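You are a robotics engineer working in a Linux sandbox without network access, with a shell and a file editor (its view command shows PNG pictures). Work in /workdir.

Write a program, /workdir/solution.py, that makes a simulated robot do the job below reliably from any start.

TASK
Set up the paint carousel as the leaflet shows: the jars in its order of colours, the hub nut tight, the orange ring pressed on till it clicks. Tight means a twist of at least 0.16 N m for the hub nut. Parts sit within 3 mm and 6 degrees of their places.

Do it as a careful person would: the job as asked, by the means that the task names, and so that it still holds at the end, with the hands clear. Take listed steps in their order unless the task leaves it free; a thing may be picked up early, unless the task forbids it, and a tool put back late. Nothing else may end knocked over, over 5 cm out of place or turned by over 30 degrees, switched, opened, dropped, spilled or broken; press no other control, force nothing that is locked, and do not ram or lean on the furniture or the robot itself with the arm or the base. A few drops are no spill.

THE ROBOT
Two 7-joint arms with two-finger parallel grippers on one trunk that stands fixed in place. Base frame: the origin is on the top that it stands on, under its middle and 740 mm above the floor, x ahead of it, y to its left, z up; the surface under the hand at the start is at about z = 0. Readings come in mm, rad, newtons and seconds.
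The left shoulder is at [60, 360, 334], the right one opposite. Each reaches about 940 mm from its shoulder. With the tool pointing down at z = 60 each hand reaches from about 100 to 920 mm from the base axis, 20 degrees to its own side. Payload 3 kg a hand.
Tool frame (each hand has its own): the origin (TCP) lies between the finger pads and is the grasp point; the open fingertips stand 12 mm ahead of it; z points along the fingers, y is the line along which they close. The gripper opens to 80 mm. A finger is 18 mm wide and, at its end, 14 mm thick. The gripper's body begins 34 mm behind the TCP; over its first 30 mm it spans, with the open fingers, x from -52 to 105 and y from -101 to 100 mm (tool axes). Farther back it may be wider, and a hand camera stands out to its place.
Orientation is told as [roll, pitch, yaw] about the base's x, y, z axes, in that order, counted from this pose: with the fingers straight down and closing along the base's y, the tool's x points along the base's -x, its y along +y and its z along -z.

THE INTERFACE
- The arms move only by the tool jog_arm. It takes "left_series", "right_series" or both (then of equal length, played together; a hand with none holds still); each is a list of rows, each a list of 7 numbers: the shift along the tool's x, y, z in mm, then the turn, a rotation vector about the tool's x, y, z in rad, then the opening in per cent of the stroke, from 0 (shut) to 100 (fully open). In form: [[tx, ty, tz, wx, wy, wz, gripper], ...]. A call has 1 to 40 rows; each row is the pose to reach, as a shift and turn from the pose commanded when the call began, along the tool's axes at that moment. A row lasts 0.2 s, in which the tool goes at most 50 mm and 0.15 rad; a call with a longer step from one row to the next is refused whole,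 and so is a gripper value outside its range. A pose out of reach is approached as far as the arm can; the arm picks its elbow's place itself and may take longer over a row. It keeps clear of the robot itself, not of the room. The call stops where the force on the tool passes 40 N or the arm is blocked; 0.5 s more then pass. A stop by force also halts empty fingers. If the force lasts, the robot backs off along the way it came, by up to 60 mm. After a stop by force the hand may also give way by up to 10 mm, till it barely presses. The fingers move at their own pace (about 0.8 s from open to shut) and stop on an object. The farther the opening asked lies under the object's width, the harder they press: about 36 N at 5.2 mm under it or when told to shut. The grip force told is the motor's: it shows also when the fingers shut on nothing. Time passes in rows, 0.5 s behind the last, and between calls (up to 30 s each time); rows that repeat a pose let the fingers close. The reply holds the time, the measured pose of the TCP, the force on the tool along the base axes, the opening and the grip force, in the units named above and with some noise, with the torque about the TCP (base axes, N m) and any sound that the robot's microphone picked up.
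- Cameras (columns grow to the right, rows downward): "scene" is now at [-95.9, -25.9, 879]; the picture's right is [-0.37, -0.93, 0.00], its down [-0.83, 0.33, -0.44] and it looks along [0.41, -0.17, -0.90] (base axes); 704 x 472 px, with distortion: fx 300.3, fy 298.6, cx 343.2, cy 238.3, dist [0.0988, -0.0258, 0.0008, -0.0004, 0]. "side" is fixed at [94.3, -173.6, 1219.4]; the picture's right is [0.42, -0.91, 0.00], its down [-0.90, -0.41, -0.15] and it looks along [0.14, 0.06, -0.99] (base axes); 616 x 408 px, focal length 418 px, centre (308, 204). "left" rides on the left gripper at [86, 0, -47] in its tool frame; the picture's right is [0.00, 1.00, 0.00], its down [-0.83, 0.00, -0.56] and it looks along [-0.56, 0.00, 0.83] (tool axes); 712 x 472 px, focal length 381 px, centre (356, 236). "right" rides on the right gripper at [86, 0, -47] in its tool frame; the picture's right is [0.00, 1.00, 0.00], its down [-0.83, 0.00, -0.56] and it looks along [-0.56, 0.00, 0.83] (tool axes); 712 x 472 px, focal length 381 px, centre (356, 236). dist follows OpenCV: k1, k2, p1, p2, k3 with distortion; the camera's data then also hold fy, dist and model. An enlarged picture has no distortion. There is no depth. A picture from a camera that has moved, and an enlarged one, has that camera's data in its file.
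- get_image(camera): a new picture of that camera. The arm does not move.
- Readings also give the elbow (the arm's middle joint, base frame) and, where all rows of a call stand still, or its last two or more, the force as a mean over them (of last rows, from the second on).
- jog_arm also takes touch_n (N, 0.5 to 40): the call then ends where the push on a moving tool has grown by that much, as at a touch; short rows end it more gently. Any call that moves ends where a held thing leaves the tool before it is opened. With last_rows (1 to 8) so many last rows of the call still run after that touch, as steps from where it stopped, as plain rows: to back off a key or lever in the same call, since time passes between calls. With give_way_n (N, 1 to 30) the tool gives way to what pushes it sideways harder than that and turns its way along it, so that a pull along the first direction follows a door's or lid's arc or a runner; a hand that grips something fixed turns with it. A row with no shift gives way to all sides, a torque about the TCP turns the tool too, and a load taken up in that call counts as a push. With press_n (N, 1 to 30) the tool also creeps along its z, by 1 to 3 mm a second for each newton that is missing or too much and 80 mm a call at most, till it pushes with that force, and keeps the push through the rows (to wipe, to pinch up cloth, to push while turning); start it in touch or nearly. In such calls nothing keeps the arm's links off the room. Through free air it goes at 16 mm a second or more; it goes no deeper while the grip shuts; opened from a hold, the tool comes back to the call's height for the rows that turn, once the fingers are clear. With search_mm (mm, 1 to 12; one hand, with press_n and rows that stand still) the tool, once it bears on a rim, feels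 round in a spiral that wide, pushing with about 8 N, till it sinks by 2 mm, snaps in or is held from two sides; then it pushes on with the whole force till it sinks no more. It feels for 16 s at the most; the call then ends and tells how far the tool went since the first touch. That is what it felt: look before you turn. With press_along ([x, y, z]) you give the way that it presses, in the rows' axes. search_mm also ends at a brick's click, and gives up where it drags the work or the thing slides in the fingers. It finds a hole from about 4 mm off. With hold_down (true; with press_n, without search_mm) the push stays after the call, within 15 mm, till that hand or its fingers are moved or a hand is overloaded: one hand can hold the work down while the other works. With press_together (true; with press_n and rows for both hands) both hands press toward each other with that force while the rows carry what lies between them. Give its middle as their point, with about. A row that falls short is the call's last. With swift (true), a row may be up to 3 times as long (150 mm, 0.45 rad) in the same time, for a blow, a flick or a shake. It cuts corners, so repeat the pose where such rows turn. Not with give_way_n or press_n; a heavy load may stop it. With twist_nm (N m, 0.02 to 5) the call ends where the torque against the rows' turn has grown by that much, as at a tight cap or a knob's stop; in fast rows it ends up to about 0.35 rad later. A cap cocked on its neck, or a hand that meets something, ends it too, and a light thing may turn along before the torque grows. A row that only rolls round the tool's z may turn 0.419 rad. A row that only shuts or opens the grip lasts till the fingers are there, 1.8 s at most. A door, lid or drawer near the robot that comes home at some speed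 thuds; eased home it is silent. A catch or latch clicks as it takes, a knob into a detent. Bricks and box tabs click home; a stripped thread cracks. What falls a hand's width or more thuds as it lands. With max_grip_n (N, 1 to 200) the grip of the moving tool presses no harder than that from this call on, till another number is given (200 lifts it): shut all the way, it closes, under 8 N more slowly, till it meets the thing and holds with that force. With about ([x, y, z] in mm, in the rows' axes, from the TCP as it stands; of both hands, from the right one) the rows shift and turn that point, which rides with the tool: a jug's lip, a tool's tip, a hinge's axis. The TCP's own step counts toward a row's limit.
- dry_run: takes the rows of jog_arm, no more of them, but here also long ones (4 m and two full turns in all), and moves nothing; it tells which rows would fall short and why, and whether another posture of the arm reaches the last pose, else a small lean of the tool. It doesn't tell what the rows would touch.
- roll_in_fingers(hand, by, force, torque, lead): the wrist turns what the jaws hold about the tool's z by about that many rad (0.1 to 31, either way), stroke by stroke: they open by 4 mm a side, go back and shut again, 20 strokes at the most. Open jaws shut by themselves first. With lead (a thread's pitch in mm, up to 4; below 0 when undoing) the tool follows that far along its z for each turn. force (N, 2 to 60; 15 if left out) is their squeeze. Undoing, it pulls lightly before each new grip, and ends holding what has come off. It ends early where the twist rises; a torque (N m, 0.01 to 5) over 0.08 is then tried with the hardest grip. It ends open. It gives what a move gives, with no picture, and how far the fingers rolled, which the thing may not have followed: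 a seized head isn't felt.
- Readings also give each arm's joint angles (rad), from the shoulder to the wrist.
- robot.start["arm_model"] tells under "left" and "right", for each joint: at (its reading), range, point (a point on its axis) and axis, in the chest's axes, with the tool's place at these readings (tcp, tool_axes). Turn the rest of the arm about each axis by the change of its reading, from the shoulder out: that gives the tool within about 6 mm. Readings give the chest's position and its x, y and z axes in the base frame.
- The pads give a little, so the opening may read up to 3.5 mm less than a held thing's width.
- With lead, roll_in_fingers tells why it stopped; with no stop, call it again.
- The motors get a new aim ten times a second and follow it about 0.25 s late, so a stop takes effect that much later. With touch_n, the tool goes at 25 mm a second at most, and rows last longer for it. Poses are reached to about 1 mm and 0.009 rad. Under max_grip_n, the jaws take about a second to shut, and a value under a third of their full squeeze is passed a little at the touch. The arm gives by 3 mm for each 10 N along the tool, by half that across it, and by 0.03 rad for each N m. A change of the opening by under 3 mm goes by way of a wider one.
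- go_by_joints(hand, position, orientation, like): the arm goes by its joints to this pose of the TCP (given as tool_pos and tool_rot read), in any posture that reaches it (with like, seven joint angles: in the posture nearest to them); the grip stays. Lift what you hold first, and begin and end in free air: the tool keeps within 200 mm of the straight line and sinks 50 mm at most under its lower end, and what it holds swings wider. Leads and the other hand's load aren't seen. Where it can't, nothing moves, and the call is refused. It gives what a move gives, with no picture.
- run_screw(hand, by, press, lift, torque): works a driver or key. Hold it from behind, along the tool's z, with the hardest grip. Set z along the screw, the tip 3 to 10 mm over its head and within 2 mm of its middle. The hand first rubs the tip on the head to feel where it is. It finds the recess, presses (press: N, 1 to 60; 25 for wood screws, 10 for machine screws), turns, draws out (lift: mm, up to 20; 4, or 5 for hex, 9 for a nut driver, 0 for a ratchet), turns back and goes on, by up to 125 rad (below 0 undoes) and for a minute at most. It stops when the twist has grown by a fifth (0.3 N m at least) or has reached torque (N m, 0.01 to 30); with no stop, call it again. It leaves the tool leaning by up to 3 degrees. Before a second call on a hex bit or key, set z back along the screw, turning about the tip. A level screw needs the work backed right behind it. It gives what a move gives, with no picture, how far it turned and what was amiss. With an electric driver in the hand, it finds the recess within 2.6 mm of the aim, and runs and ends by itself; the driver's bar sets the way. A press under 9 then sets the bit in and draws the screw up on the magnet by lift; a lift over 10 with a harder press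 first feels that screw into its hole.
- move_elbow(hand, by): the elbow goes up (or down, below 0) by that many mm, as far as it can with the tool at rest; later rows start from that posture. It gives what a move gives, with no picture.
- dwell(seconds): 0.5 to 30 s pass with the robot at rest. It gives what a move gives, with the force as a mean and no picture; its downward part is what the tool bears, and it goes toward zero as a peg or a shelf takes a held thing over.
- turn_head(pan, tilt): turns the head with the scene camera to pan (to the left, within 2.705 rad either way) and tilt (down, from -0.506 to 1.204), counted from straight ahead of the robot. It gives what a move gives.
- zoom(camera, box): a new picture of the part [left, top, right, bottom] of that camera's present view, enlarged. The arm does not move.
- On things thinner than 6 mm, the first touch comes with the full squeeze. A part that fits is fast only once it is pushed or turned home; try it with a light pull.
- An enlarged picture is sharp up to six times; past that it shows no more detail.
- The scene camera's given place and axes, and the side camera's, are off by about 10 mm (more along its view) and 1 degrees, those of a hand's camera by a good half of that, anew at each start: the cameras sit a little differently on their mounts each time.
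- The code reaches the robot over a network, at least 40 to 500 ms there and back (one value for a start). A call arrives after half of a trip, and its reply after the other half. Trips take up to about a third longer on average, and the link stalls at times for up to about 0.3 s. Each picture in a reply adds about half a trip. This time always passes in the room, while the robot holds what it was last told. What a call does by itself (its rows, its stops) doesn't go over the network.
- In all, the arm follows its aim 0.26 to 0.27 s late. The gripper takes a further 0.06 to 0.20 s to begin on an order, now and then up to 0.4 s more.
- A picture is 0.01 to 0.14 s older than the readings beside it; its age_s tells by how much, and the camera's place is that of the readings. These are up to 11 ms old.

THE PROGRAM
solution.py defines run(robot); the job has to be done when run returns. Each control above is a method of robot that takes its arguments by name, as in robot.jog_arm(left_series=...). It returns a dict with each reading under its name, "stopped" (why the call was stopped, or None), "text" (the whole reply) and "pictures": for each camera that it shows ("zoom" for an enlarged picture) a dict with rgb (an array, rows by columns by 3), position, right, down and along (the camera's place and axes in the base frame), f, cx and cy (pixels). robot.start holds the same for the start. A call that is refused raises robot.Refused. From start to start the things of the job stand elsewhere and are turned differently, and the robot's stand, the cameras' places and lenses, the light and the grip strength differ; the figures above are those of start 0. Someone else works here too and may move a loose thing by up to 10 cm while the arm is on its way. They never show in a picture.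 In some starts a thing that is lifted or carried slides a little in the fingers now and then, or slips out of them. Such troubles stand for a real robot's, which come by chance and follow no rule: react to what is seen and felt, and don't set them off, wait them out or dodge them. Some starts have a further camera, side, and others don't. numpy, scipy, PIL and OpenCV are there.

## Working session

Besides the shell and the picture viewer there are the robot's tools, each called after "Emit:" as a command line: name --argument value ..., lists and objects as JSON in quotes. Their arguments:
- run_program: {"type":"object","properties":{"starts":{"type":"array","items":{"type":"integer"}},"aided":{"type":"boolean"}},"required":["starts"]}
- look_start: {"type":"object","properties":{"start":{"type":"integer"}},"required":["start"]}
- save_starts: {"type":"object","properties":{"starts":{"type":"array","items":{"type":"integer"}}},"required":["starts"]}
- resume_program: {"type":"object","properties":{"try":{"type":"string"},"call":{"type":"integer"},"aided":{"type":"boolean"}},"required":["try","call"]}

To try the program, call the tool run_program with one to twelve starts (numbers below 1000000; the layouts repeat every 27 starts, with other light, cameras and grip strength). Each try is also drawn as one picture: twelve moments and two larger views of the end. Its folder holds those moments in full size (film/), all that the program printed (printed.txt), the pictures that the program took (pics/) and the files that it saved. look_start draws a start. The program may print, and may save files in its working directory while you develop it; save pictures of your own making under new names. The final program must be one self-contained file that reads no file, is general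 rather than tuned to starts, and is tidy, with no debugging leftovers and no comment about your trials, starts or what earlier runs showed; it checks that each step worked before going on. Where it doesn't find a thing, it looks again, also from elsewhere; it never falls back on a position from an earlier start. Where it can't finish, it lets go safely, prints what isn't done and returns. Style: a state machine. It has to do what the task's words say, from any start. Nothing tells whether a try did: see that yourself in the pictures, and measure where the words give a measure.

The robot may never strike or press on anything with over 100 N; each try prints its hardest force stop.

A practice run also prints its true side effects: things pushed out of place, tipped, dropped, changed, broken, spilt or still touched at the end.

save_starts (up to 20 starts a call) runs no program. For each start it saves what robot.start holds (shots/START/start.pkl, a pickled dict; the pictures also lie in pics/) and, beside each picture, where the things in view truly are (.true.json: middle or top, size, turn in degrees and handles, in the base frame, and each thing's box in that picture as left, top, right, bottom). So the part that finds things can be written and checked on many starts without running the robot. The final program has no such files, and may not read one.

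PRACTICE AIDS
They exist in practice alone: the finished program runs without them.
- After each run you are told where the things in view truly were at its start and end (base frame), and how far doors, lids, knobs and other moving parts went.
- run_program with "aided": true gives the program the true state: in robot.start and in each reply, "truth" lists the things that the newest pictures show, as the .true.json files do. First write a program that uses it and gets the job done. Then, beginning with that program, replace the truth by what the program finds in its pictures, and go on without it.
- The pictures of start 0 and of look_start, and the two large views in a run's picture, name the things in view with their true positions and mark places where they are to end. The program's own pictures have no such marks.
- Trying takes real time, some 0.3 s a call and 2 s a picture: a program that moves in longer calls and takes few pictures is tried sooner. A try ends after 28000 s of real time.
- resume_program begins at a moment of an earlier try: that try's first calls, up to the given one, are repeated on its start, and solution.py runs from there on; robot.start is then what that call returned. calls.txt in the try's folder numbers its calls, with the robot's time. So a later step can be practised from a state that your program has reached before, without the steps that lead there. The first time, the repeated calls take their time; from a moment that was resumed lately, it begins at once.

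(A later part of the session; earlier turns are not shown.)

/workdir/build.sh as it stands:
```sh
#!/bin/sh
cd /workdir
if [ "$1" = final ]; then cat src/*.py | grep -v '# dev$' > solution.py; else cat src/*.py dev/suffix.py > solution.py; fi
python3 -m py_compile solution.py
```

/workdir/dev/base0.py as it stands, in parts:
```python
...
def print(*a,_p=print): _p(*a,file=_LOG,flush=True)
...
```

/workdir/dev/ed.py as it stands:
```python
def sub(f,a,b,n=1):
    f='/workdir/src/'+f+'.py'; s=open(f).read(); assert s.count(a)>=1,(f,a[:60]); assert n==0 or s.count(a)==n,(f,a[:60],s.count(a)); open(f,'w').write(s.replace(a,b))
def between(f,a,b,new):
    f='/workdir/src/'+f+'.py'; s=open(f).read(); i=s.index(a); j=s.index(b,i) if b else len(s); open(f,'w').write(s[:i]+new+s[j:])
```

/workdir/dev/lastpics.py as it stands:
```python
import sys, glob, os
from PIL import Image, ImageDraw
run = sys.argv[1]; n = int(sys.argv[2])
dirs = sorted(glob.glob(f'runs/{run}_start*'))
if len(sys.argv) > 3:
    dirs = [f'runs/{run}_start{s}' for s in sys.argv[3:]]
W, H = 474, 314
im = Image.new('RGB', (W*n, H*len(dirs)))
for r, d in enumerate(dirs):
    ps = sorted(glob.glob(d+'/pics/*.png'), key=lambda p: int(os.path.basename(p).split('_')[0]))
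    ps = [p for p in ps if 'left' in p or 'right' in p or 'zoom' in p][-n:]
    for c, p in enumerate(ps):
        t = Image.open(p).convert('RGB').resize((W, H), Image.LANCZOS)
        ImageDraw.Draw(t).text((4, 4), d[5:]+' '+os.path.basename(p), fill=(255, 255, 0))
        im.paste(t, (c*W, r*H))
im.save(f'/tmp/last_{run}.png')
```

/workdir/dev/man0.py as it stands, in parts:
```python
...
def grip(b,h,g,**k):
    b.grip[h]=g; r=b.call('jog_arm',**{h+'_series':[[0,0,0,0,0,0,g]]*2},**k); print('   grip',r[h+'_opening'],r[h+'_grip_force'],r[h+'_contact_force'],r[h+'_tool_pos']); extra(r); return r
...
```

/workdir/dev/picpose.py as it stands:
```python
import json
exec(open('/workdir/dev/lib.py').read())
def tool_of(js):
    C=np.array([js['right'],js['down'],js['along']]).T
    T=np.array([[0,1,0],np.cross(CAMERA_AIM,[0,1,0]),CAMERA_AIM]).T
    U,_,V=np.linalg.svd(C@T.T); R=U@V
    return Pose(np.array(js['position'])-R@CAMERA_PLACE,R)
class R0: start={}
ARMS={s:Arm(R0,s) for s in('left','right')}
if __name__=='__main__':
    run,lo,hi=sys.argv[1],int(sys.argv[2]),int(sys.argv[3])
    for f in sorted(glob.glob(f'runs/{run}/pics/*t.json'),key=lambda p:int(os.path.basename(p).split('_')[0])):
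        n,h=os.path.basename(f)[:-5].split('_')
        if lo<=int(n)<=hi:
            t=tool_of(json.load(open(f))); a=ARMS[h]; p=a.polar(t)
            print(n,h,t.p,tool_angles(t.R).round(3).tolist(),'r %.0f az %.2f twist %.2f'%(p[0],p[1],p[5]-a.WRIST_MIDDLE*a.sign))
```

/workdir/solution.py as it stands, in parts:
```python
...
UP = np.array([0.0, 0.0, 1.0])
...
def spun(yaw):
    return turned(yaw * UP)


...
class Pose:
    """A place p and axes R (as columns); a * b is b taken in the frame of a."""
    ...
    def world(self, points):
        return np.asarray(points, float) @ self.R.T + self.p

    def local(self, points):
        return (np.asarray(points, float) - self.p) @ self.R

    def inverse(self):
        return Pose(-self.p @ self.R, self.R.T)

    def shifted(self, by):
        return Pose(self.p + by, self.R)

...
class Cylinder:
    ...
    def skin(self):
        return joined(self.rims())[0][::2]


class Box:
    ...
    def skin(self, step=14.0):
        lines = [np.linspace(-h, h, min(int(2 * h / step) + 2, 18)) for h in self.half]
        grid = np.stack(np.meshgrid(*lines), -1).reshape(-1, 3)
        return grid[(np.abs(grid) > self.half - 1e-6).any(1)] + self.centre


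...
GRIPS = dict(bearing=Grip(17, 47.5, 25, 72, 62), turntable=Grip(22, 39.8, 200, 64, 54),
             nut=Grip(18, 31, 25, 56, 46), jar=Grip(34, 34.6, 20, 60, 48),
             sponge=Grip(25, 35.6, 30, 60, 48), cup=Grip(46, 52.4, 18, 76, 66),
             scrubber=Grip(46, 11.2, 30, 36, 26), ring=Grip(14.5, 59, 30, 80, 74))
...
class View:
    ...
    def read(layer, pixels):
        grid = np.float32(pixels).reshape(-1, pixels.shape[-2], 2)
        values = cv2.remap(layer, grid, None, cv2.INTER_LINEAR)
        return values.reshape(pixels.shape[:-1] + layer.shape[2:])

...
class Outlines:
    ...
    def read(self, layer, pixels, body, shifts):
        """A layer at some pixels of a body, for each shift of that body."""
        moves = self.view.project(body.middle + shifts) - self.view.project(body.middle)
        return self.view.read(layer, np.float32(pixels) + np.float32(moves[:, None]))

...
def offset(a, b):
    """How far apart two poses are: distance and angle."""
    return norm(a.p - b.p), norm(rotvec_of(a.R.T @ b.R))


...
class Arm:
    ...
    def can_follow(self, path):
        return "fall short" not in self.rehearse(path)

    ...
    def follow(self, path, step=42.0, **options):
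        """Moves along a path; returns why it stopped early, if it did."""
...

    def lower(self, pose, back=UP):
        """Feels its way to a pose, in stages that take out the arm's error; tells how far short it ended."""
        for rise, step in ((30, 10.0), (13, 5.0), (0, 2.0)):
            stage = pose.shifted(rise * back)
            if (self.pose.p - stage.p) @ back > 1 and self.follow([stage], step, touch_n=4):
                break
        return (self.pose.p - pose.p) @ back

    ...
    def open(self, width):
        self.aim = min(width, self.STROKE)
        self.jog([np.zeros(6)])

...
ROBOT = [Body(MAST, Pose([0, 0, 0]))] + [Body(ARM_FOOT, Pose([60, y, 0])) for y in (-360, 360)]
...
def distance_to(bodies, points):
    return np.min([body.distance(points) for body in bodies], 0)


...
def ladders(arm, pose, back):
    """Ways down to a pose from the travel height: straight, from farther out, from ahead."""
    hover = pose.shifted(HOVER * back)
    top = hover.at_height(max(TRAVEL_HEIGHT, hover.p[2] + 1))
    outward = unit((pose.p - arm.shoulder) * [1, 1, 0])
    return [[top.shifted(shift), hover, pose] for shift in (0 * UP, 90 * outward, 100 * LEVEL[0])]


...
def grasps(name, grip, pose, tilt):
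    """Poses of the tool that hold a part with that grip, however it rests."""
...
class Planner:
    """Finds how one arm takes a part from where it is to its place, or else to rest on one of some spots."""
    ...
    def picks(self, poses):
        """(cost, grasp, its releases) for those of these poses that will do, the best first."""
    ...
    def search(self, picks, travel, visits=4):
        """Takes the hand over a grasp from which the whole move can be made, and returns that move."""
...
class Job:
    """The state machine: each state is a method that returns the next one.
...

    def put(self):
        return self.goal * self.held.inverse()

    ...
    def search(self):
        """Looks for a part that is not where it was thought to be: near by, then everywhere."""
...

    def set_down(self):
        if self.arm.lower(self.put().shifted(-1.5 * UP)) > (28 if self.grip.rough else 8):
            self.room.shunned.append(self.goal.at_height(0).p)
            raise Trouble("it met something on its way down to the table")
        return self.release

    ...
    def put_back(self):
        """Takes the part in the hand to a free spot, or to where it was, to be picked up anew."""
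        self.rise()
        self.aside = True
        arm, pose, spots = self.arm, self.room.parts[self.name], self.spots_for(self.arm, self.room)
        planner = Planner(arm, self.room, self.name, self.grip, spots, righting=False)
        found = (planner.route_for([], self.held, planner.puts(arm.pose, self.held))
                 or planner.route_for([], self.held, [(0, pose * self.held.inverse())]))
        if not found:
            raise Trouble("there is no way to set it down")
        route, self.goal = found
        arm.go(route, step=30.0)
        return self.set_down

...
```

View /workdir/runs/045_start24/film.png

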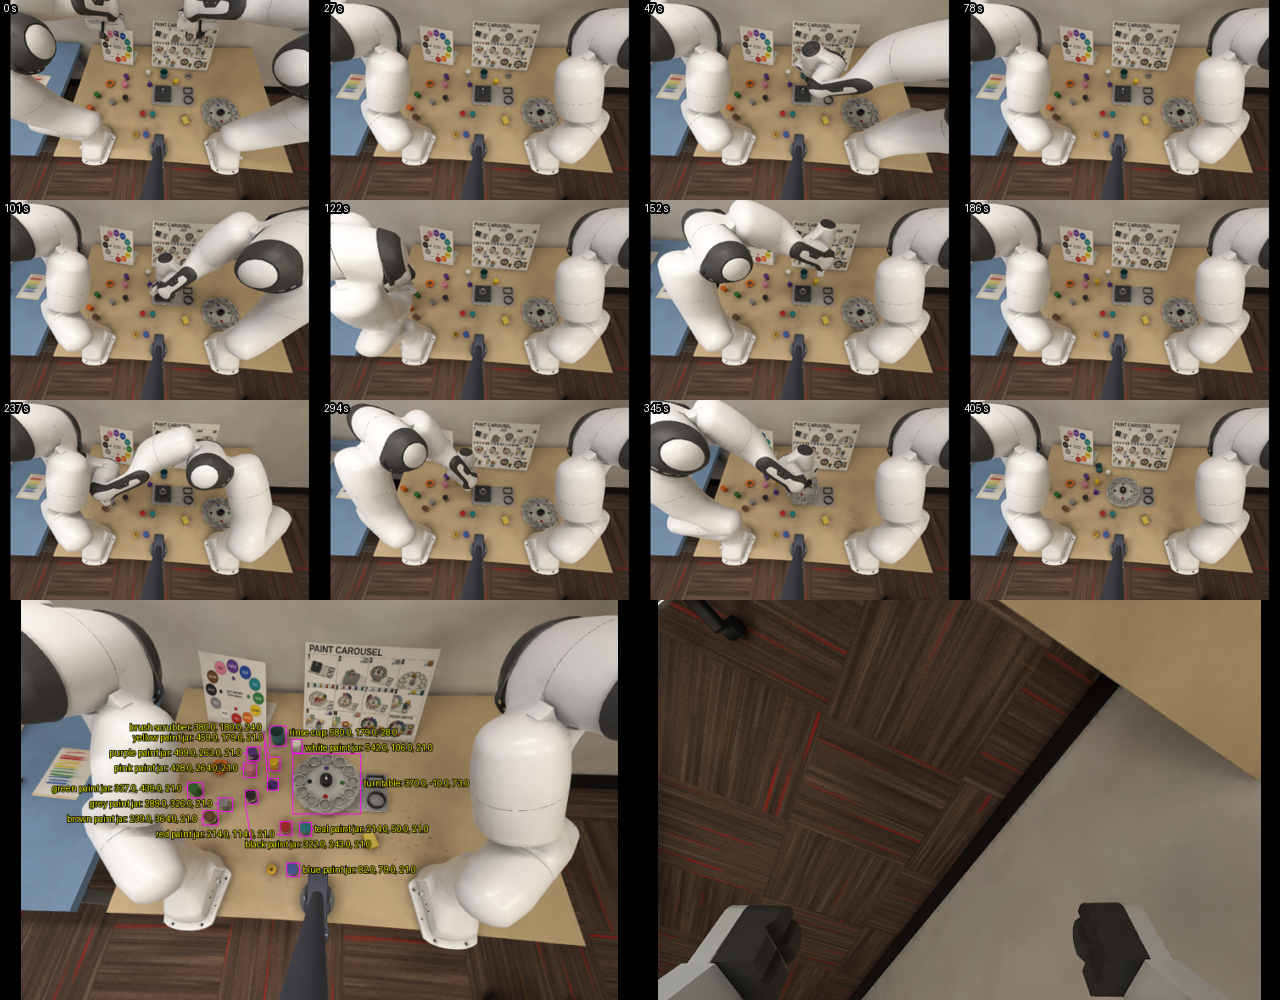

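```bash
cd /workdir && cat src/g_room.py; sed -n 250,287p runs/045_start24/calls.txt | tr '\n' ';'; ls runs/045_start24/film
```

```text
# ---------------------------------------------------------------- the room

HAND = Shape([Box((-20, -102, -110), (20, 102, -34)), Box((-53, -18, -82), (-20, 18, -45)),
              Box((20, -15, -83), (112, 15, -44)), Box((-25, -103, -155), (25, 103, -113)),
              Cylinder(50, -215, -108), Cylinder(70, -370, -215)])
MAST = Shape([Cylinder(50, 0, 30), Box((-40, -25, 30), (72, 25, 104)),
              Cylinder(22, 104, 200, (-16, 0)), Cylinder(24, 200, 320, (-36, 0))])
FLANGE = Box((-160, -98, 0), (5, 98, 20))
ARM_FOOT = Shape([FLANGE, Cylinder(72, 0, 90), Cylinder(50, 90, 400)], bulk=[FLANGE, Cylinder(78, 0, 400)])
ROBOT = [Body(MAST, Pose([0, 0, 0]))] + [Body(ARM_FOOT, Pose([60, y, 0])) for y in (-360, 360)]

TRAVEL_HEIGHT = 185.0  # of the tool; what it holds then passes over the shaft and the jars
HOVER = 62.0  # over a grasp or a release, where the camera checks it
HAND_ROOM = 150.0  # things nearer than this to a grasp may be in the way
ROBOT_ROOM = 130.0  # nearer than this to the robot's body, the arms refuse many grasps


def hand_points(opening):
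    return np.concatenate([finger_shape(min(opening, Arm.STROKE)).skin, HAND.skin])


def distance_to(bodies, points):
    return np.min([body.distance(points) for body in bodies], 0)


def clearance(path, points, bodies, enough=25.0):
    """How near these points of the tool come to the bodies along a path, up to `enough`."""
    swept = np.concatenate([pose.world(points) for pose in path[:1] + subdivided(path, 22.0, 0.2)])
    gap = enough if swept[:, 2].min() > 1.5 else 0.0
    for body in bodies:
        reach = np.hypot(body.shape.radius, body.shape.height / 2) + gap
        near = swept[norm(swept - body.middle) < reach]
        if len(near):
            gap = min(gap, body.distance(near).min())
    return gap


def arm_clearance(arm, path, bodies):
    """How near the wrist and the forearm come to the table and the things on it along a path."""
    balls = np.concatenate([arm.links(pose) for pose in path[:1] + subdivided(path, 45.0, 0.3)])
    gaps = [body.distance(balls).min() for body in bodies if body not in ROBOT]
    return min([balls[:, 2].min() + 15, *gaps]) - 58


class Room:
    """Where things are believed to be, and which parts are mounted."""

    def __init__(self):
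        self.base, self.cards, self.parts, self.mounted = None, [], {}, set()
        self.top, self.shunned = None, []  # the table's top, and spots on it that proved awkward

    def fixed(self):
        return self.bodies(but=STEPS)

    def body(self, name):
        return Body(SHAPES[name], self.parts[name])

    def things(self, but=()):
        """All that stands on the table."""
        base = [Body(BASE, self.base)] if self.base else []
        return base + self.cards + [self.body(name) for name in self.parts if name not in but]

    def bodies(self, but=()):
        return ROBOT + self.things(but)

    def waiting(self):
        return [name for name in STEPS if name not in self.mounted]

    def place_of(self, name):
        """Where the leaflet wants a part; the jars go by the turntable as it sits."""
        if name not in JARS:
            return self.base * PLACES[name]
        index = JARS.index(name)
        turntable = self.parts["turntable"] if "turntable" in self.mounted else self.place_of("turntable")
        return turntable * Pose(SOCKETS[index], spun(index * np.pi / 6))

    def carousel(self):
        """The shape of the turntable with the jars that it holds."""
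        jars = [Cylinder(17.4, 16, 46.5, SOCKETS[JARS.index(name)], face=True) for name in JARS if name in self.mounted]
        return Shape(TURNTABLE.solids + jars, TURNTABLE.marks)

    def turn_carousel(self, pose):
        self.parts["turntable"] = pose
        self.parts.update({name: self.place_of(name) for name in JARS if name in self.mounted})

    def will_be_covered(self, name, arms):
        """Whether the carousel may be in the way of the hands when this part's turn comes."""
        part, grip, turn = self.body(name), GRIPS[kind_of(name)], STEPS.index(name)
        gap = norm(part.pose.p - self.base.p) - TURNTABLE.radius - part.shape.radius
        if gap < 6 or gap < HAND_ROOM and distance_to(ROBOT, part.pose.p) < ROBOT_ROOM:
            return True
        bodies = [Body(SHAPES[other], self.place_of(other)) for other in STEPS[:turn]] + self.fixed()
        return not any(cost < 9 for arm in arms
                       for cost, _ in rated(arm, grasps(name, grip, part.pose, 0.0), hand_points(grip.wide), bodies))

    def release_of(self, name):
        """The part where the hand lets it go, and the bodies beside it there."""
        part = Body(SHAPES[name], self.place_of(name).shifted(DROPS.get(name, 0) * UP))
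        return part.pose, apart_from(part, self.bodies(but=[name]))

    def is_crowded(self, name):
        """Whether a hand has no room at a part's place."""
        (pose, beside), grip = self.release_of(name), GRIPS[kind_of(name)]
        return all(clearance([put], hand_points(grip.loose), beside) <= 3 for put in grasps(name, grip, pose, 0.0))

    def loose_near(self, point, but):
        """The small loose parts that are near enough to a point to hinder a hand there, the nearest first."""
        distances = {name: self.body(name).distance(point) for name in self.waiting()
                     if name in self.parts and name not in (*but, "turntable")}
        return sorted((name for name in distances if distances[name] < HAND_ROOM), key=distances.get)

    def lacking(self, names):
        """The room as it would be without these parts."""
        room = copy.copy(self)
        room.parts = {name: pose for name, pose in self.parts.items() if name not in names}
        return room

    def free_spots(self, name, arm, arms, crowded):
        """Bare places on the table, away from the `crowded` ones, where `arm` can set a part down
        and it is easily taken up again."""
        radius, place = SHAPES[name].radius, self.place_of(name).p
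        spots = lattice(range(120, 600, 20), range(-660, 661, 20), [0])
        room = distance_to(self.bodies(but=[name]), spots + 4 * UP) - radius
        free = ((room > 34) & (distance_to(ROBOT + self.cards, spots + 60 * UP) > 75)
                & (distance_to(ROBOT, spots) > ROBOT_ROOM + 4) & (norm(spots - self.base.p) > 165 + radius))
        able = [other for other in arms if can_release(other, place)]

        def cost(spot, gap):
            return (reach_cost(arm, spot) + min(reach_cost(a, spot) + reach_cost(a, place) for a in able)
                    + 60 / min(gap, 70) + (norm(spot - place) + norm(spot - self.parts[name].p)) / 500
                    + 20 * sum(norm(spot - other) < HAND_ROOM + radius for other in crowded)
                    + 8 * sum(norm(spot - other) < 60 for other in self.shunned)
                    + 50 * (norm((spot - self.parts[name].p)[:2]) < 60))

        best = []
        for value, k in sorted((cost(spots[k], room[k]), k) for k in np.flatnonzero(free)):
            is_new = len(best) < 5 and all(norm(spots[k] - other) > 70 for other in best)
            if value < np.inf and is_new and self.top.is_bare(spots[k], radius + 36):
                best.append(spots[k])
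        return best


# ---------------------------------------------------------------- planning

TILTS = (0.0, 0.3, -0.15, 0.6, -0.3, 0.9, -0.48, -0.62, 1.0, 1.1)  # of the tool, its camera's side up

# From the travel height down to the grasp; from that height to over the release; the part's pose at the end.
Move = namedtuple("Move", "ladder route goal")


def ladders(arm, pose, back):
    """Ways down to a pose from the travel height: straight, from farther out, from ahead."""
    hover = pose.shifted(HOVER * back)
    top = hover.at_height(max(TRAVEL_HEIGHT, hover.p[2] + 1))
    outward = unit((pose.p - arm.shoulder) * [1, 1, 0])
    return [[top.shifted(shift), hover, pose] for shift in (0 * UP, 90 * outward, 100 * LEVEL[0])]


def routes(arm, start, end):
    """The stops between two poses at the travel height or over it: direct, or turning in the open."""
    a, b = arm.polar(start), arm.polar(end)
    azimuth = arm.sign * np.clip(arm.sign * (a[1] + b[1]) / 2, -0.7, 0.9)
    return [end], [arm.from_polar([460, azimuth, max(a[2], b[2], 230), *pose[3:]]) for pose in (a, b)] + [end]


def find_route(arm, before, put, points, bodies):
    """A clear route to over `put` that the arm can go, with its way down, after the path `before`."""
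    start = before[-1] if before else arm.pose
    for top, hover, _ in ladders(arm, put, UP):
        for stops in routes(arm, start, top):
            route = arm.swing([start] + stops) + [hover]
            if (clearance([start] + route, points, bodies) > 5 and arm_clearance(arm, [start] + route, bodies) > 0
                    and arm.can_follow(before + route + [put])):
                return route
    return None


def reach_cost(arm, wrist):
    """How ill it suits the arm to have its wrist over that point."""
    radius, inward = norm((wrist - arm.shoulder)[:2]), -arm.sign * bearing_of(wrist - arm.shoulder)
    if not 215 < radius < 795:
        return np.inf
    return max(340 - radius, 0) / 20 + max(radius - 650, 0) / 40 + 4 * max(inward - 1.15, 0)


def can_release(arm, wrist):
    """Near its own shoulder a loaded arm runs into the robot's body."""
    return 305 < norm((wrist - arm.shoulder)[:2]) < 795


def awkwardness(arm, pose):
    """How far from its ease a pose takes the arm; infinite where it is not worth asking."""
    radius, _, _, _, pitch, wrist = arm.polar(pose)
    twist = abs(wrist - Arm.WRIST_MIDDLE * arm.sign)
    if radius > 930 or any(norm(wrist_of(pose) - place) < 30 for place in arm.balked):
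        return np.inf
    return reach_cost(arm, wrist_of(pose)) + 4 * max(twist - 2.3, 0) + 0.15 * twist + 3 * abs(pitch)


def grips_of(name, pose):
    """The grips for a part that rests like this, and the same by the fingertips, only just open enough."""
    grips = [GRIPS[kind_of(name)]]
    if name == "sponge":
        grips = [grip for grip in (*grips, SPONGE_LENGTHWISE) if abs(pose.R[2, grip.axis]) < 0.72]
    return grips, [grip._replace(wide=grip.width + 9, loose=grip.width + 9, shy=10) for grip in grips]


def grasps(name, grip, pose, tilt):
    """Poses of the tool that hold a part with that grip, however it rests."""
    height, lowest = SHAPES[name].height, Body(SHAPES[name], pose).skin()[:, 2].min()
    along = height - grip.height if pose.lean > HEAD_DOWN else min(grip.height, height + 5 * pose.R[2, 2])
    point = pose.world(along * UP)
    point[2] = max(point[2], 2.5 + 12 * np.cos(tilt) + 9 * abs(np.sin(tilt)))
    if name == "sponge":
        yaw, count = bearing_of(pose.R[:, grip.axis]) - np.pi / 2, 2
    else:
        yaw, count = (bearing_of(pose.R[:, 2]), 2) if np.sin(pose.lean) > UPRIGHT else (pose.yaw, 24)
    lifts = (0, 5) if 2 < lowest and point[2] < lowest + 22 else (0,)
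    turns = [tool_axes(0, tilt, yaw + k * 2 * np.pi / count) for k in range(count)]
    return [Pose(point + lift * UP - grip.shy * abs(np.sin(tilt)) * axes[:, 2], axes)
            for lift in lifts for axes in turns]


def chords(part, points, directions):
    """The length of a part along lines through these points, and how far along each its middle is."""
    steps = np.arange(-64, 65, 2.0)
    inside = np.clip(0.5 - part.distance(points[:, None] + steps[:, None] * directions[:, None]) / 2, 0, 1)
    return 2 * inside.sum(1), inside @ steps / (inside.sum(1) + 1e-6)


def pinches(part, rng, count):
    """Random ways for the pads to meet a part where its two sides are about parallel:
    the points between them, the tool's axes, the widths and how badly each holds."""
    points = part.pose.world(rng.uniform(part.shape.skin.min(0), part.shape.skin.max(0), (count, 3)))
    axes = tool_axes(rng.normal(0, 0.3, count), rng.triangular(-0.7, 0, 1.4, count), rng.uniform(-np.pi, np.pi, count))
    width, middle = chords(part, points, axes[:, :, 1])
    around = np.array([chords(part, points + side * axes[:, :, k], axes[:, :, 1]) for k in (0, 2) for side in (-3, 3)])
    taper, skew = np.abs(around[:, 0] - width).max(0) / 3, np.abs(around[:, 1] - middle).max(0) / 3
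    points += middle[:, None] * axes[:, :, 1]
    fault = 4 * taper + 4 * skew + norm(points - part.middle) / 8 + 3 * (1 + axes[:, 2, 2])
    good = (width > 9) & (taper < 0.8) & (skew < 0.9)
    return points[good], axes[good], width[good], fault[good]


def rough_grasps(part, others, force, rng):
    """(grip, pose) of grasps from any side, with hardly any room to spare, the best first."""
    batches = [pinches(part, rng, 4000) for _ in range(12)]
    points, axes, width, fault = (np.repeat(column, 4, 0) for column in joined(batches))
    on_pad = rng.uniform((-7, 0, -2), (7, 0, 9.5), points.shape)
    points -= np.einsum("nij,nj->ni", axes, on_pad)
    wide = np.minimum(width + rng.uniform(4, 18, len(width)), Arm.STROKE)
    finger = np.concatenate([solid.skin(6.0) for solid in finger_shape(0).solids[3:]])
    near, options = [part] + [body for body in others if body.distance(part.middle) < 80], []
    for batch in np.array_split(np.argsort(fault), len(fault) // 500 + 1):
        spread = finger + wide[batch, None, None] / 2 * LEVEL[1]
        tips = points[batch, None] + np.hstack([spread, spread * [1, -1, 1]]) @ axes[batch].transpose(0, 2, 1)
        gaps = tips[..., 2].min(1) - 1
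        for body in near:
            gaps[gaps > 0.5] = np.minimum(gaps[gaps > 0.5], body.distance(tips[gaps > 0.5]).min(1))
        options += [(fault[k] + max(on_pad[k, 2] - 5, 0) / 2 + 6 / gap, k) for k, gap in zip(batch, gaps) if gap > 0.5]
    for _, k in sorted(options):
        yield Grip(0, width[k], force, wide[k], wide[k] + 8, rough=True), Pose(points[k], axes[k])


def held_in(tool, pose):
    """A part's pose in the tool's frame, once the fingers have centred and squared it."""
    held, across = tool.inverse() * pose, np.array([1, 0, 1])
    if abs(held.R[1, 2]) > 0.7:
        return held
    squaring = turned(np.cross(held.R[:, 2], unit(held.R[:, 2] * across)))
    return Pose(squaring @ held.p * across, squaring @ held.R)


def set_downs(part, spots, held, righting):
    """Poses of the tool that set a part on these spots: as it lay or, with `righting`, upright (on its side
    if it was head down). Where the hand would meet the table, the part is left to tip or sink the last bit."""
    up, hand = held.R @ (UP if righting else part.pose.R[2]), hand_points(Arm.STROKE)
    slant = np.arctan2(-up[0], -up[2])
    pitch = np.sign(slant) * np.pi / 2 * (righting and part.pose.lean > HEAD_DOWN) - slant
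    for gap, tip in itertools.product((0, 3) if righting else (0, 3, 8, 14), np.linspace(0, 0.22, 12)):
        axes = tool_axes(0, pitch - np.sign(pitch) * tip, 0) @ held.R
        put = resting(part.shape, 0 * UP, axes).shifted(gap * UP) * held.inverse()
        if put.world(hand)[:, 2].min() > 2:
            return [pose * put for spot in spots for pose in turns_of(Pose(spot), 12)]
    return []


def rated(arm, poses, points, bodies, back=None, margin=3.0):
    """(cost, pose) of those poses that the hand can come to, the best first."""
    options = []
    for pose in poses:
        cost = awkwardness(arm, pose)
        if cost < np.inf:
            path = [pose, pose.shifted(HOVER * (-pose.R[:, 2] if back is None else back))]
            gap = clearance(path, points, bodies)
            if gap > margin and (gap := min(gap, arm_clearance(arm, path, bodies))) > margin:
                options.append((cost + 40 / gap, pose))
    return sorted(options, key=lambda option: option[0])


def turns_of(pose, count):
    return [pose * Pose([0, 0, 0], spun(k * 2 * np.pi / count)) for k in range(count)]


def apart_from(body, others):
    """The other bodies, but for those that this one rests on."""
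    return [other for other in others if other.distance(body.skin()).min() > 4]


class Planner:
    """Finds how one arm takes a part from where it is to its place, or else to rest on one of some spots."""

    def __init__(self, arm, room, name, grip, spots, righting=True):
        self.arm, self.name, self.grip, self.spots, self.righting = arm, name, grip, spots, righting
        self.part, self.others = room.body(name), room.bodies(but=[name])
        self.place, self.beside = room.release_of(name) if spots is None else (None, self.others)
        self.open_hand, self.loose_hand = hand_points(grip.wide), hand_points(grip.loose)
        self.releases, self.reachable = {}, {}

    def can_reach(self, pose):
        key = tuple(np.round(np.append(pose.p / 4, 20 * pose.R[:2])))
        if key not in self.reachable:
            self.reachable[key] = self.arm.can_reach(pose)
        return self.reachable[key]

    def rate_releases(self, held):
        if self.spots is None:
            poses = [goal * held.inverse() for goal in turns_of(self.place, LIKENESS.get(self.name, 24))]
        else:
            poses = set_downs(self.part, self.spots, held, self.righting)
        poses = [pose for pose in poses if can_release(self.arm, wrist_of(pose))]
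        options = rated(self.arm, poses, self.loose_hand, self.beside, UP)
        return [(cost + self.righting_cost(put * held), put) for cost, put in options]

    def righting_cost(self, pose):
        """How hard it will be to stand the part up, if this pose leaves it on its side."""
        if not FALLEN < pose.lean < HEAD_DOWN:
            return 0.0
        grip = grips_of(self.name, pose)[0][0]
        from_its_head = [pick for tilt in (-0.48, 0.9) for pick in grasps(self.name, grip, pose, tilt)
                         if pick.R[:, 2] @ pose.R[:, 2] < 0]
        costs = [cost for cost, _ in rated(self.arm, from_its_head, self.open_hand, self.others)]
        return np.mean((costs + [30, 30])[:2])

    def puts(self, pick, held):
        """(cost, the tool's pose) of the releases that go with a grasp, the best first."""
        turn_matters = self.name in LIKENESS and self.spots is None
        key = tuple(np.round(np.append(held.p, 50 * (held.R if turn_matters else held.R[:, 2]))))
        if key not in self.releases:
            self.releases[key] = self.rate_releases(held)
        options, arm = [], self.arm
        for cost, put in self.releases[key]:
            wrist = arm.polar(put)[5]
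            if self.name == "nut" and self.spots is None:  # its first turn onto the thread has to be a long one
                cost += 2 * max(Arm.WRIST_MIDDLE * arm.sign + 1.8 - wrist, 0)
            options.append((cost + 0.15 * abs(wrist - arm.polar(pick)[5]) + norm(put.p - pick.p) / 400, put))
        return sorted(options, key=lambda option: option[0])

    def picks(self, poses):
        """(cost, grasp, its releases) for those of these poses that will do, the best first."""
        options = []
        for cost, pick in rated(self.arm, poses, self.open_hand, self.others, margin=0.5 if self.grip.rough else 3.0):
            if self.part.distance(pick.world(HAND.skin)).min() > 2:
                puts = self.puts(pick, held_in(pick, self.part.pose))
                options += [(cost + puts[0][0], pick, puts)] if puts else []
        return sorted(options, key=lambda option: option[0])

    def route_for(self, before, held, puts):
        """A route to one of the best releases and the part's pose there, or None."""
        load = np.concatenate([self.loose_hand, held.world(self.part.shape.skin)])
        for put in itertools.islice((put for _, put in puts[:12] if self.can_reach(put)), 3):
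            route = find_route(self.arm, before, put, load, self.others)
            if route:
                return route, put * held
        return None

    def comes_free(self, lift):
        """Whether the part, drawn along this path of the tool, keeps off what is round it or at least no nearer."""
        skin = self.part.skin()
        swept = np.concatenate([pose.world(lift[0].local(skin)) for pose in subdivided(lift, 8.0)])
        return all(body.distance(swept).min() > min(body.distance(skin).min() - 2, 2) for body in self.others)

    def ways_out(self, pick):
        """The clear ladders to a grasp: along the fingers or, for a part that lies under something, nearly level."""
        backs, level = [-pick.R[:, 2]], unit(pick.R[:, 2] * [-1, -1, -0.1])
        path, bodies = [pick, pick.shifted(HOVER * level)], [self.part, *self.others]
        if self.grip.rough and clearance(path, self.open_hand, bodies) > 0.5:
            backs.append(level)
        for back in backs:
            for top, hover, _ in ladders(self.arm, pick, back):
                if clearance([hover, top], self.open_hand, self.others) > 5 and self.comes_free([pick, hover, top]):
                    yield [top, hover, pick]

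    def search(self, picks, travel, visits=4):
        """Takes the hand over a grasp from which the whole move can be made, and returns that move."""
        able = ((pick, puts) for _, pick, puts in picks
                if self.can_reach(pick) and any(self.can_reach(put) for _, put in puts[:12]))
        for pick, puts in itertools.islice(able, visits):
            for top, hover, _ in self.ways_out(pick):
                if self.can_reach(top) and travel(top) and self.arm.can_follow([hover, pick]):
                    found = self.route_for([hover, pick, hover, top], held_in(pick, self.part.pose), puts)
                    if found:
                        return Move([top, hover, pick], *found)
                    break
        return None
250 362.6 s dry_run;251 363.9 s jog_arm;252 364.1 s dry_run;253 366.9 s jog_arm;254 366.9 s dry_run;255 368.4 s jog_arm;256 368.5 s dry_run;257 371.2 s jog_arm;258 371.3 s dry_run;259 372.7 s jog_arm;260 372.9 s dry_run;261 375.6 s jog_arm;262 375.8 s dry_run;263 377.2 s jog_arm;264 377.3 s dry_run;265 380.1 s jog_arm;266 380.2 s dry_run;267 381.6 s jog_arm;268 381.7 s dry_run;269 384.4 s jog_arm;270 384.5 s dry_run;271 385.9 s jog_arm;272 386.1 s dry_run;273 388.9 s jog_arm;274 389.0 s dry_run;275 390.4 s jog_arm;276 390.6 s dry_run;277 393.3 s jog_arm;278 393.4 s dry_run;279 395.0 s jog_arm;280 395.2 s dry_run;281 398.4 s jog_arm;282 399.4 s jog_arm;283 399.6 s dry_run;284 400.9 s jog_arm;285 405.1 s go_by_joints;00_0s.png
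01_27s.png
02_47s.png
03_78s.png
04_101s.png
05_122s.png
06_152s.png
07_186s.png
08_237s.png
09_294s.png
10_345s.png
11_405s.png
```

```bash
cd /workdir && python3 - <<'E'
exec(open('dev/ed.py').read())
sub('g_room','''    def ways_out(self, pick):
''','''    def grazes_robot(self, ladder):
        """Whether the part, lifted by this ladder, comes close under the robot's shoulders."""
        top, _, pick = ladder
        return distance_to(ROBOT, top.world(pick.local(self.part.skin()))).min() < 40

    def ways_out(self, pick):
''')
sub('g_room',"            for top, hover, _ in ladders(self.arm, pick, back):\n","            for top, hover, _ in sorted(ladders(self.arm, pick, back), key=self.grazes_robot):\n")
sub('h_job','''    def put(self):
''','''    def way_back(self):
        """The way that the held part came, backwards, and its pose before it was taken; or None."""
        top, hover, _ = self.move.ladder
        came = [hover, top, *self.move.route[:-1]]
        route = came[int(np.argmin([offset(pose, self.arm.pose)[0] for pose in came]))::-1]
        return (route, self.room.parts[self.name]) if self.arm.can_follow(route) else None

    def put(self):
''')
sub('h_job',"[(0, pose * self.held.inverse())]))\n","[(0, pose * self.held.inverse())]) or self.way_back())\n")
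sub('h_job','''    def set_down(self):
        if self.arm.lower(self.put().shifted(-1.5 * UP)) > (28 if self.grip.rough else 8):
''','''    def set_down(self):
        """Lowers the part to the table; a turntable that has swung between the pads is pushed level by it."""
        push = 15 if self.name == "turntable" else 4
        if self.arm.lower(self.put().shifted(-1.5 * UP), push=push) > (28 if self.grip.rough else 8):
''')
sub('f_arm',"def lower(self, pose, back=UP):","def lower(self, pose, back=UP, push=4):")
sub('f_arm',"self.follow([stage], step, touch_n=4)","self.follow([stage], step, touch_n=push)")
E
./build.sh final && awk 'length>120' solution.py | wc -l && cat > /tmp/t.py <<'E'
import sys; sys.path.insert(0,'/workdir')
from solution import *
class R:
    start={'left_tool_pos':[369,-11,185],'left_tool_rot':[0,0,-2.36]}
    class Refused(Exception): pass
    def dry_run(**k): return {'text':'ok'}
j=Job(R); j.arm=a=j.arms[0]; r=j.room; r.base=Pose([370,-10,0]); r.parts['turntable']=Pose([254,-383,0],spun(np.pi+0.06)); j.name='turntable'; j.grip=GRIPS['turntable']
p=Planner(a,r,'turntable',j.grip,None); picks=p.picks(grasps('turntable',j.grip,r.parts['turntable'],0.0)); print(len(picks))
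print([w[0].p.round() for w in p.ways_out(picks[0][1])])
j.move=p.search(picks,lambda t:True); print([x.p.round() for x in j.move.ladder+j.move.route])
print([x.p.round() for x in j.way_back()[0]])
E
python3 /tmp/t.py; cp solution.py dev/final_046.py; (timeout 200 python3 dev/endcheck.py 045_start25,370,-10 045_start26,370,-110 > /tmp/e1 2>&1 & timeout 200 python3 dev/endcheck.py 045_start203,370,-110 > /tmp/e2 2>&1; python3 dev/lastpics.py 045 2 25 26 203; wait); cat /tmp/e1 /tmp/e2
```

```text
0
24
[array([ 277., -470.,  185.]), array([ 354., -383.,  185.]), array([ 254., -383.,  185.])]
[array([ 277., -470.,  185.]), array([ 254., -383.,   84.]), array([ 254., -383.,   22.]), array([ 367., -236.,  185.]), array([370., -10., 185.]), array([370., -10., 141.])]
[array([370., -10., 185.]), array([ 367., -236.,  185.]), array([ 277., -470.,  185.]), array([ 254., -383.,   84.])]
045_start25 3 sponge [-0.1, 0.8, 0.2] lean 1.2 turn -0.1 q 0.73 | ring [0.4, -0.1, 0.2] lean 0.8 q 0.80 | nut [-1.0, 0.4, -0.2] lean 1.6 q 0.81
045_start26 3 sponge [-0.8, 0.5, -0.4] lean 2.1 turn -0.1 q 0.61 | ring [0.1, 0.3, -0.7] lean 2.4 q 0.61 | nut [0.2, 0.2, -1.2] lean 3.8 q 0.74
045_start203 3 sponge [-0.5, -1.2, 0.2] lean 3.1 turn 0.2 q 0.62 | ring [-0.1, -0.1, -0.1] lean 1.0 q 0.53 | nut [-0.1, -0.8, -1.0] lean 5.4 q 0.60
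```

View /tmp/last_045.png

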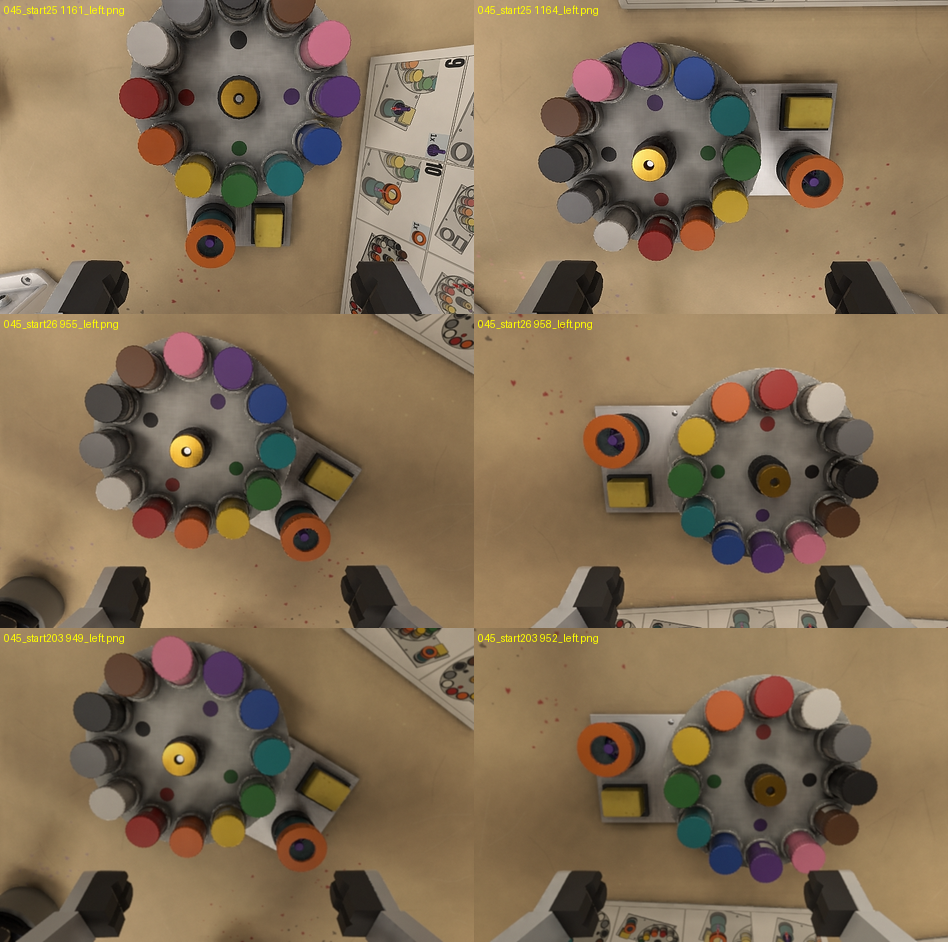

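```bash
cd /workdir && python3 - <<'E'
exec(open('dev/ed.py').read())
sub('g_room','''    def grazes_robot(self, ladder):
        """Whether the part, lifted by this ladder, comes close under the robot's shoulders."""
        top, _, pick = ladder
        return distance_to(ROBOT, top.world(pick.local(self.part.skin()))).min() < 40
''','''    def berth(self, ladder):
        """How far from the robot's body this ladder lifts the part, up to what is plenty."""
        top, _, pick = ladder
        return min(distance_to(ROBOT, top.world(pick.local(self.part.skin()))).min(), 60)
''')
sub('g_room',"key=self.grazes_robot)","key=self.berth, reverse=True)")
E
./build.sh final && awk 'length>120' solution.py | wc -l && python3 /tmp/t.py && sed 's/Pose(\[254,-383,0\]/Pose([400,300,0]/' /tmp/t.py | python3 - | head -2; cp solution.py dev/final_046.py; rm -rf dev/src_046; cp -r src dev/src_046
```

```text
0
24
[array([ 354., -383.,  185.]), array([ 277., -470.,  185.]), array([ 254., -383.,  185.])]
[array([ 354., -383.,  185.]), array([ 254., -383.,   84.]), array([ 254., -383.,   22.]), array([370., -10., 185.]), array([370., -10., 141.])]
[array([370., -10., 185.]), array([ 354., -383.,  185.]), array([ 254., -383.,   84.])]
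24
[array([400., 300., 185.]), array([489., 284., 185.]), array([500., 300., 185.])]
```

Emit:
run_program --starts '[213,210,212,209]'

```text
start 213: the program ran to its end; ended at 625 s after 457 calls; force stops 0; side effects: none; picture: runs/046_start213/film.png
truly, at the start (base frame, mm): thrust bearing middle [541.0, -195.0, 6.0], turned 122.0 degrees; turntable middle [254.0, -383.0, 16.0], turned -87.0 degrees; red paint jar middle [214.0, 114.0, 21.0], turned -96.0 degrees; orange paint jar middle [240.0, 463.0, 21.0], turned -157.0 degrees; yellow paint jar middle [473.0, -101.0, 21.0], turned -17.0 degrees; green paint jar middle [338.0, 439.0, 21.0], turned 110.0 degrees; teal paint jar middle [214.0, 50.0, 21.0], turned 73.0 degrees; blue paint jar middle [82.0, 79.0, 21.0], turned 124.0 degrees; purple paint jar middle [499.0, 263.0, 21.0], turned -166.0 degrees; pink paint jar middle [428.0, 264.0, 21.0], turned 113.0 degrees; brown paint jar middle [179.0, 408.0, 21.0], turned -71.0 degrees; black paint jar middle [323.0, 243.0, 21.0], turned -16.0 degrees; grey paint jar middle [289.0, 326.0, 21.0], turned 58.0 degrees; white paint jar middle [542.0, 106.0, 21.0], turned -106.0 degrees; rinse cup middle [532.0, -12.0, 28.0], turned 6.0 degrees; brush scrubber middle [451.0, 87.0, 24.0], turned -114.0 degrees
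truly, at the end (base frame, mm): thrust bearing middle [370.0, -10.0, 51.0], turned -148.0 degrees; turntable middle [253.0, -392.0, 16.0], turned -89.0 degrees; red paint jar middle [214.0, 114.0, 21.0], turned -96.0 degrees; orange paint jar middle [360.0, 540.0, 21.0], turned 173.0 degrees; yellow paint jar middle [461.0, 179.0, 21.0], turned 13.0 degrees; green paint jar middle [338.0, 439.0, 21.0], turned 110.0 degrees; teal paint jar middle [214.0, 50.0, 21.0], turned 73.0 degrees; blue paint jar middle [82.0, 79.0, 21.0], turned 124.0 degrees; purple paint jar middle [499.0, 263.0, 21.0], turned -166.0 degrees; pink paint jar middle [428.0, 264.0, 21.0], turned 113.0 degrees; brown paint jar middle [460.0, 500.0, 21.0], turned -55.0 degrees; black paint jar middle [323.0, 243.0, 21.0], turned -16.0 degrees; grey paint jar middle [289.0, 326.0, 21.0], turned 58.0 degrees; white paint jar middle [542.0, 106.0, 21.0], turned -106.0 degrees; rinse cup middle [521.0, -140.0, 28.0], turned 7.0 degrees; brush scrubber middle [380.0, 180.0, 24.0], turned -114.0 degrees
turntable: it is not seen between the fingers
turntable: it is not seen between the fingers
turntable: it is not seen between the fingers
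turntable: it is not seen between the fingers
turntable: the left arm fell short of its aim
turntable: it met something on its way down to the table
turntable: it met something on its way down to the table
turntable: it met something on its way down to the table
turntable: it met something on its way down to the table
turntable: it met something on its way down to the table
turntable: it met something on its way down to the table
turntable: the left arm fell short of its aim
turntable: it is not seen between the fingers
turntable: it is not seen between the fingers
turntable: it is not seen between the fingers
Not done: turntable, nut, red, orange, yellow, green, teal, blue, purple, pink, brown, black, grey, white, sponge, cup, scrubber, ring

start 210: the program ran to its end; ended at 1127 s after 793 calls; force stops 0; side effects: none; picture: runs/046_start210/film.png
truly, at the start (base frame, mm): thrust bearing middle [199.0, -157.0, 6.0], turned 59.0 degrees; turntable middle [395.0, -464.0, 16.0], turned -91.0 degrees; red paint jar middle [615.0, 59.0, 21.0], turned 90.0 degrees; orange paint jar middle [381.0, 202.0, 21.0], turned 170.0 degrees; yellow paint jar middle [265.0, 171.0, 21.0], turned 8.0 degrees; green paint jar middle [514.0, -3.0, 21.0], turned 71.0 degrees; teal paint jar middle [91.0, -1.0, 21.0], turned 59.0 degrees; blue paint jar middle [562.0, 355.0, 21.0], turned -144.0 degrees; purple paint jar middle [225.0, 46.0, 21.0], turned -136.0 degrees; pink paint jar middle [167.0, -75.0, 21.0], turned 12.0 degrees; brown paint jar middle [569.0, 130.0, 21.0], turned 129.0 degrees; black paint jar middle [95.0, 70.0, 21.0], turned 48.0 degrees; grey paint jar middle [467.0, 396.0, 21.0], turned 116.0 degrees; white paint jar middle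 [463.0, 252.0, 21.0], turned -61.0 degrees; rinse cup middle [436.0, 44.0, 28.0], turned 51.0 degrees; brush scrubber middle [303.0, 276.0, 24.0], turned -130.0 degrees
truly, at the end (base frame, mm): thrust bearing middle [370.0, -110.0, 51.0], turned 45.0 degrees; turntable middle [370.0, -110.0, 73.0], turned -90.0 degrees; red paint jar middle [282.0, -109.0, 83.0], turned 60.0 degrees; orange paint jar middle [294.0, -154.0, 83.0], turned -175.0 degrees; yellow paint jar middle [326.0, -186.0, 83.0], turned 23.0 degrees; green paint jar middle [369.0, -198.0, 83.0], turned 42.0 degrees; teal paint jar middle [413.0, -185.0, 83.0], turned 75.0 degrees; blue paint jar middle [446.0, -153.0, 83.0], turned 140.0 degrees; purple paint jar middle [458.0, -110.0, 83.0], turned -150.0 degrees; pink paint jar middle [446.0, -65.0, 83.0], turned 72.0 degrees; brown paint jar middle [414.0, -34.0, 83.0], turned 99.0 degrees; black paint jar middle [370.0, -22.0, 83.0], turned 18.0 degrees; grey paint jar middle [326.0, -33.0, 83.0], turned -4.0 degrees; white paint jar middle [294.0, -66.0, 83.0], turned -107.0 degrees; rinse cup middle [336.0, -285.0, 33.0], turned -53.0 degrees; brush scrubber middle [336.0, -284.0, 33.0], turned -174.0 degrees
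All parts are in their places.

start 212: the program ran to its end; ended at 1750 s after 1233 calls; force stops 1, the hardest at 40 N; side effects: none; picture: runs/046_start212/film.png
truly, at the start (base frame, mm): thrust bearing middle [114.0, -162.0, 6.0], turned 157.0 degrees; turntable middle [369.0, -457.0, 16.0], turned -177.0 degrees; red paint jar middle [318.0, 322.0, 21.0], turned -143.0 degrees; orange paint jar middle [-34.0, 133.0, 21.0], turned -132.0 degrees; yellow paint jar middle [133.0, -78.0, 21.0], turned 125.0 degrees; green paint jar middle [484.0, 409.0, 21.0], turned 13.0 degrees; teal paint jar middle [308.0, 166.0, 21.0], turned -21.0 degrees; blue paint jar middle [177.0, 167.0, 21.0], turned 115.0 degrees; purple paint jar middle [256.0, 97.0, 21.0], turned 138.0 degrees; pink paint jar middle [257.0, 396.0, 21.0], turned 1.0 degrees; brown paint jar middle [246.0, 158.0, 21.0], turned -16.0 degrees; black paint jar middle [414.0, 477.0, 21.0], turned -120.0 degrees; grey paint jar middle [328.0, 234.0, 21.0], turned -137.0 degrees; white paint jar middle [337.0, 449.0, 21.0], turned -77.0 degrees; rinse cup middle [367.0, 94.0, 28.0], turned 172.0 degrees; brush scrubber middle [420.0, 168.0, 24.0], turned 123.0 degrees
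truly, at the end (base frame, mm): thrust bearing middle [270.0, -11.0, 51.0], turned -173.0 degrees; turntable middle [270.0, -10.0, 73.0], turned -91.0 degrees; red paint jar middle [182.0, -9.0, 83.0], turned -143.0 degrees; orange paint jar middle [193.0, -53.0, 83.0], turned -73.0 degrees; yellow paint jar middle [224.0, -86.0, 83.0], turned 65.0 degrees; green paint jar middle [268.0, -98.0, 83.0], turned -89.0 degrees; teal paint jar middle [312.0, -87.0, 83.0], turned -51.0 degrees; blue paint jar middle [344.0, -55.0, 83.0], turned -4.0 degrees; purple paint jar middle [357.0, -12.0, 83.0], turned 96.0 degrees; pink paint jar middle [346.0, 33.0, 83.0], turned -75.0 degrees; brown paint jar middle [315.0, 66.0, 83.0], turned -138.0 degrees; black paint jar middle [271.0, 77.0, 83.0], turned -133.0 degrees; grey paint jar middle [227.0, 66.0, 83.0], turned -62.0 degrees; white paint jar middle [193.0, 35.0, 83.0], turned -157.0 degrees; rinse cup middle [236.0, -185.0, 33.0], turned 58.0 degrees; brush scrubber middle [238.0, -185.0, 33.0], turned -52.0 degrees
bearing: it is no longer where it was
green: the left arm was stopped: stopped in row 17 (left hand): the held thing left the tool; the commanded pose is now the measured one
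green: the left arm was stopped: stopped in row 7 (left hand): the held thing left the tool; the commanded pose is now the measured one
green: the right arm was stopped: stopped in row 5 (right hand): the held thing left the tool; the commanded pose is now the measured one
purple: the left arm was stopped: stopped in row 5 (left hand): the held thing left the tool; the commanded pose is now the measured one
white: the left arm fell short of its aim
All parts are in their places.

start 209: the program ran to its end; ended at 1171 s after 714 calls; force stops 0; side effects: none; picture: runs/046_start209/film.png
truly, at the start (base frame, mm): thrust bearing middle [167.0, -80.0, 6.0], turned -142.0 degrees; turntable middle [372.0, -569.0, 16.0], turned -98.0 degrees; red paint jar middle [125.0, 218.0, 21.0], turned 141.0 degrees; orange paint jar middle [75.0, 54.0, 21.0], turned -167.0 degrees; yellow paint jar middle [514.0, -87.0, 21.0], turned -100.0 degrees; green paint jar middle [444.0, -40.0, 21.0], turned 20.0 degrees; teal paint jar middle [86.0, -65.0, 21.0], turned 16.0 degrees; blue paint jar middle [207.0, -187.0, 21.0], turned -145.0 degrees; purple paint jar middle [329.0, 139.0, 21.0], turned 16.0 degrees; pink paint jar middle [364.0, 222.0, 21.0], turned -61.0 degrees; brown paint jar middle [450.0, 123.0, 21.0], turned 144.0 degrees; black paint jar middle [593.0, 5.0, 21.0], turned -93.0 degrees; grey paint jar middle [488.0, 209.0, 21.0], turned 42.0 degrees; white paint jar middle [255.0, 271.0, 21.0], turned 131.0 degrees; rinse cup middle [497.0, 318.0, 28.0], turned 59.0 degrees; brush scrubber middle [313.0, -48.0, 24.0], turned -74.0 degrees
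truly, at the end (base frame, mm): thrust bearing middle [370.0, -160.0, 51.0], turned -97.0 degrees; turntable middle [370.0, -160.0, 73.0], turned -90.0 degrees; red paint jar middle [283.0, -160.0, 83.0], turned 67.0 degrees; orange paint jar middle [295.0, -203.0, 83.0], turned -166.0 degrees; yellow paint jar middle [326.0, -236.0, 83.0], turned -11.0 degrees; green paint jar middle [371.0, -247.0, 83.0], turned -70.0 degrees; teal paint jar middle [414.0, -235.0, 83.0], turned 77.0 degrees; blue paint jar middle [447.0, -204.0, 83.0], turned 96.0 degrees; purple paint jar middle [458.0, -159.0, 83.0], turned 1.0 degrees; pink paint jar middle [446.0, -116.0, 83.0], turned -76.0 degrees; brown paint jar middle [414.0, -83.0, 83.0], turned 84.0 degrees; black paint jar middle [370.0, -72.0, 83.0], turned -93.0 degrees; grey paint jar middle [326.0, -83.0, 83.0], turned -63.0 degrees; white paint jar middle [294.0, -116.0, 83.0], turned 86.0 degrees; rinse cup middle [335.0, -336.0, 33.0], turned -111.0 degrees; brush scrubber middle [336.0, -335.0, 33.0], turned -88.0 degrees
nut: the fingers did not close on it
All parts are in their places.
```

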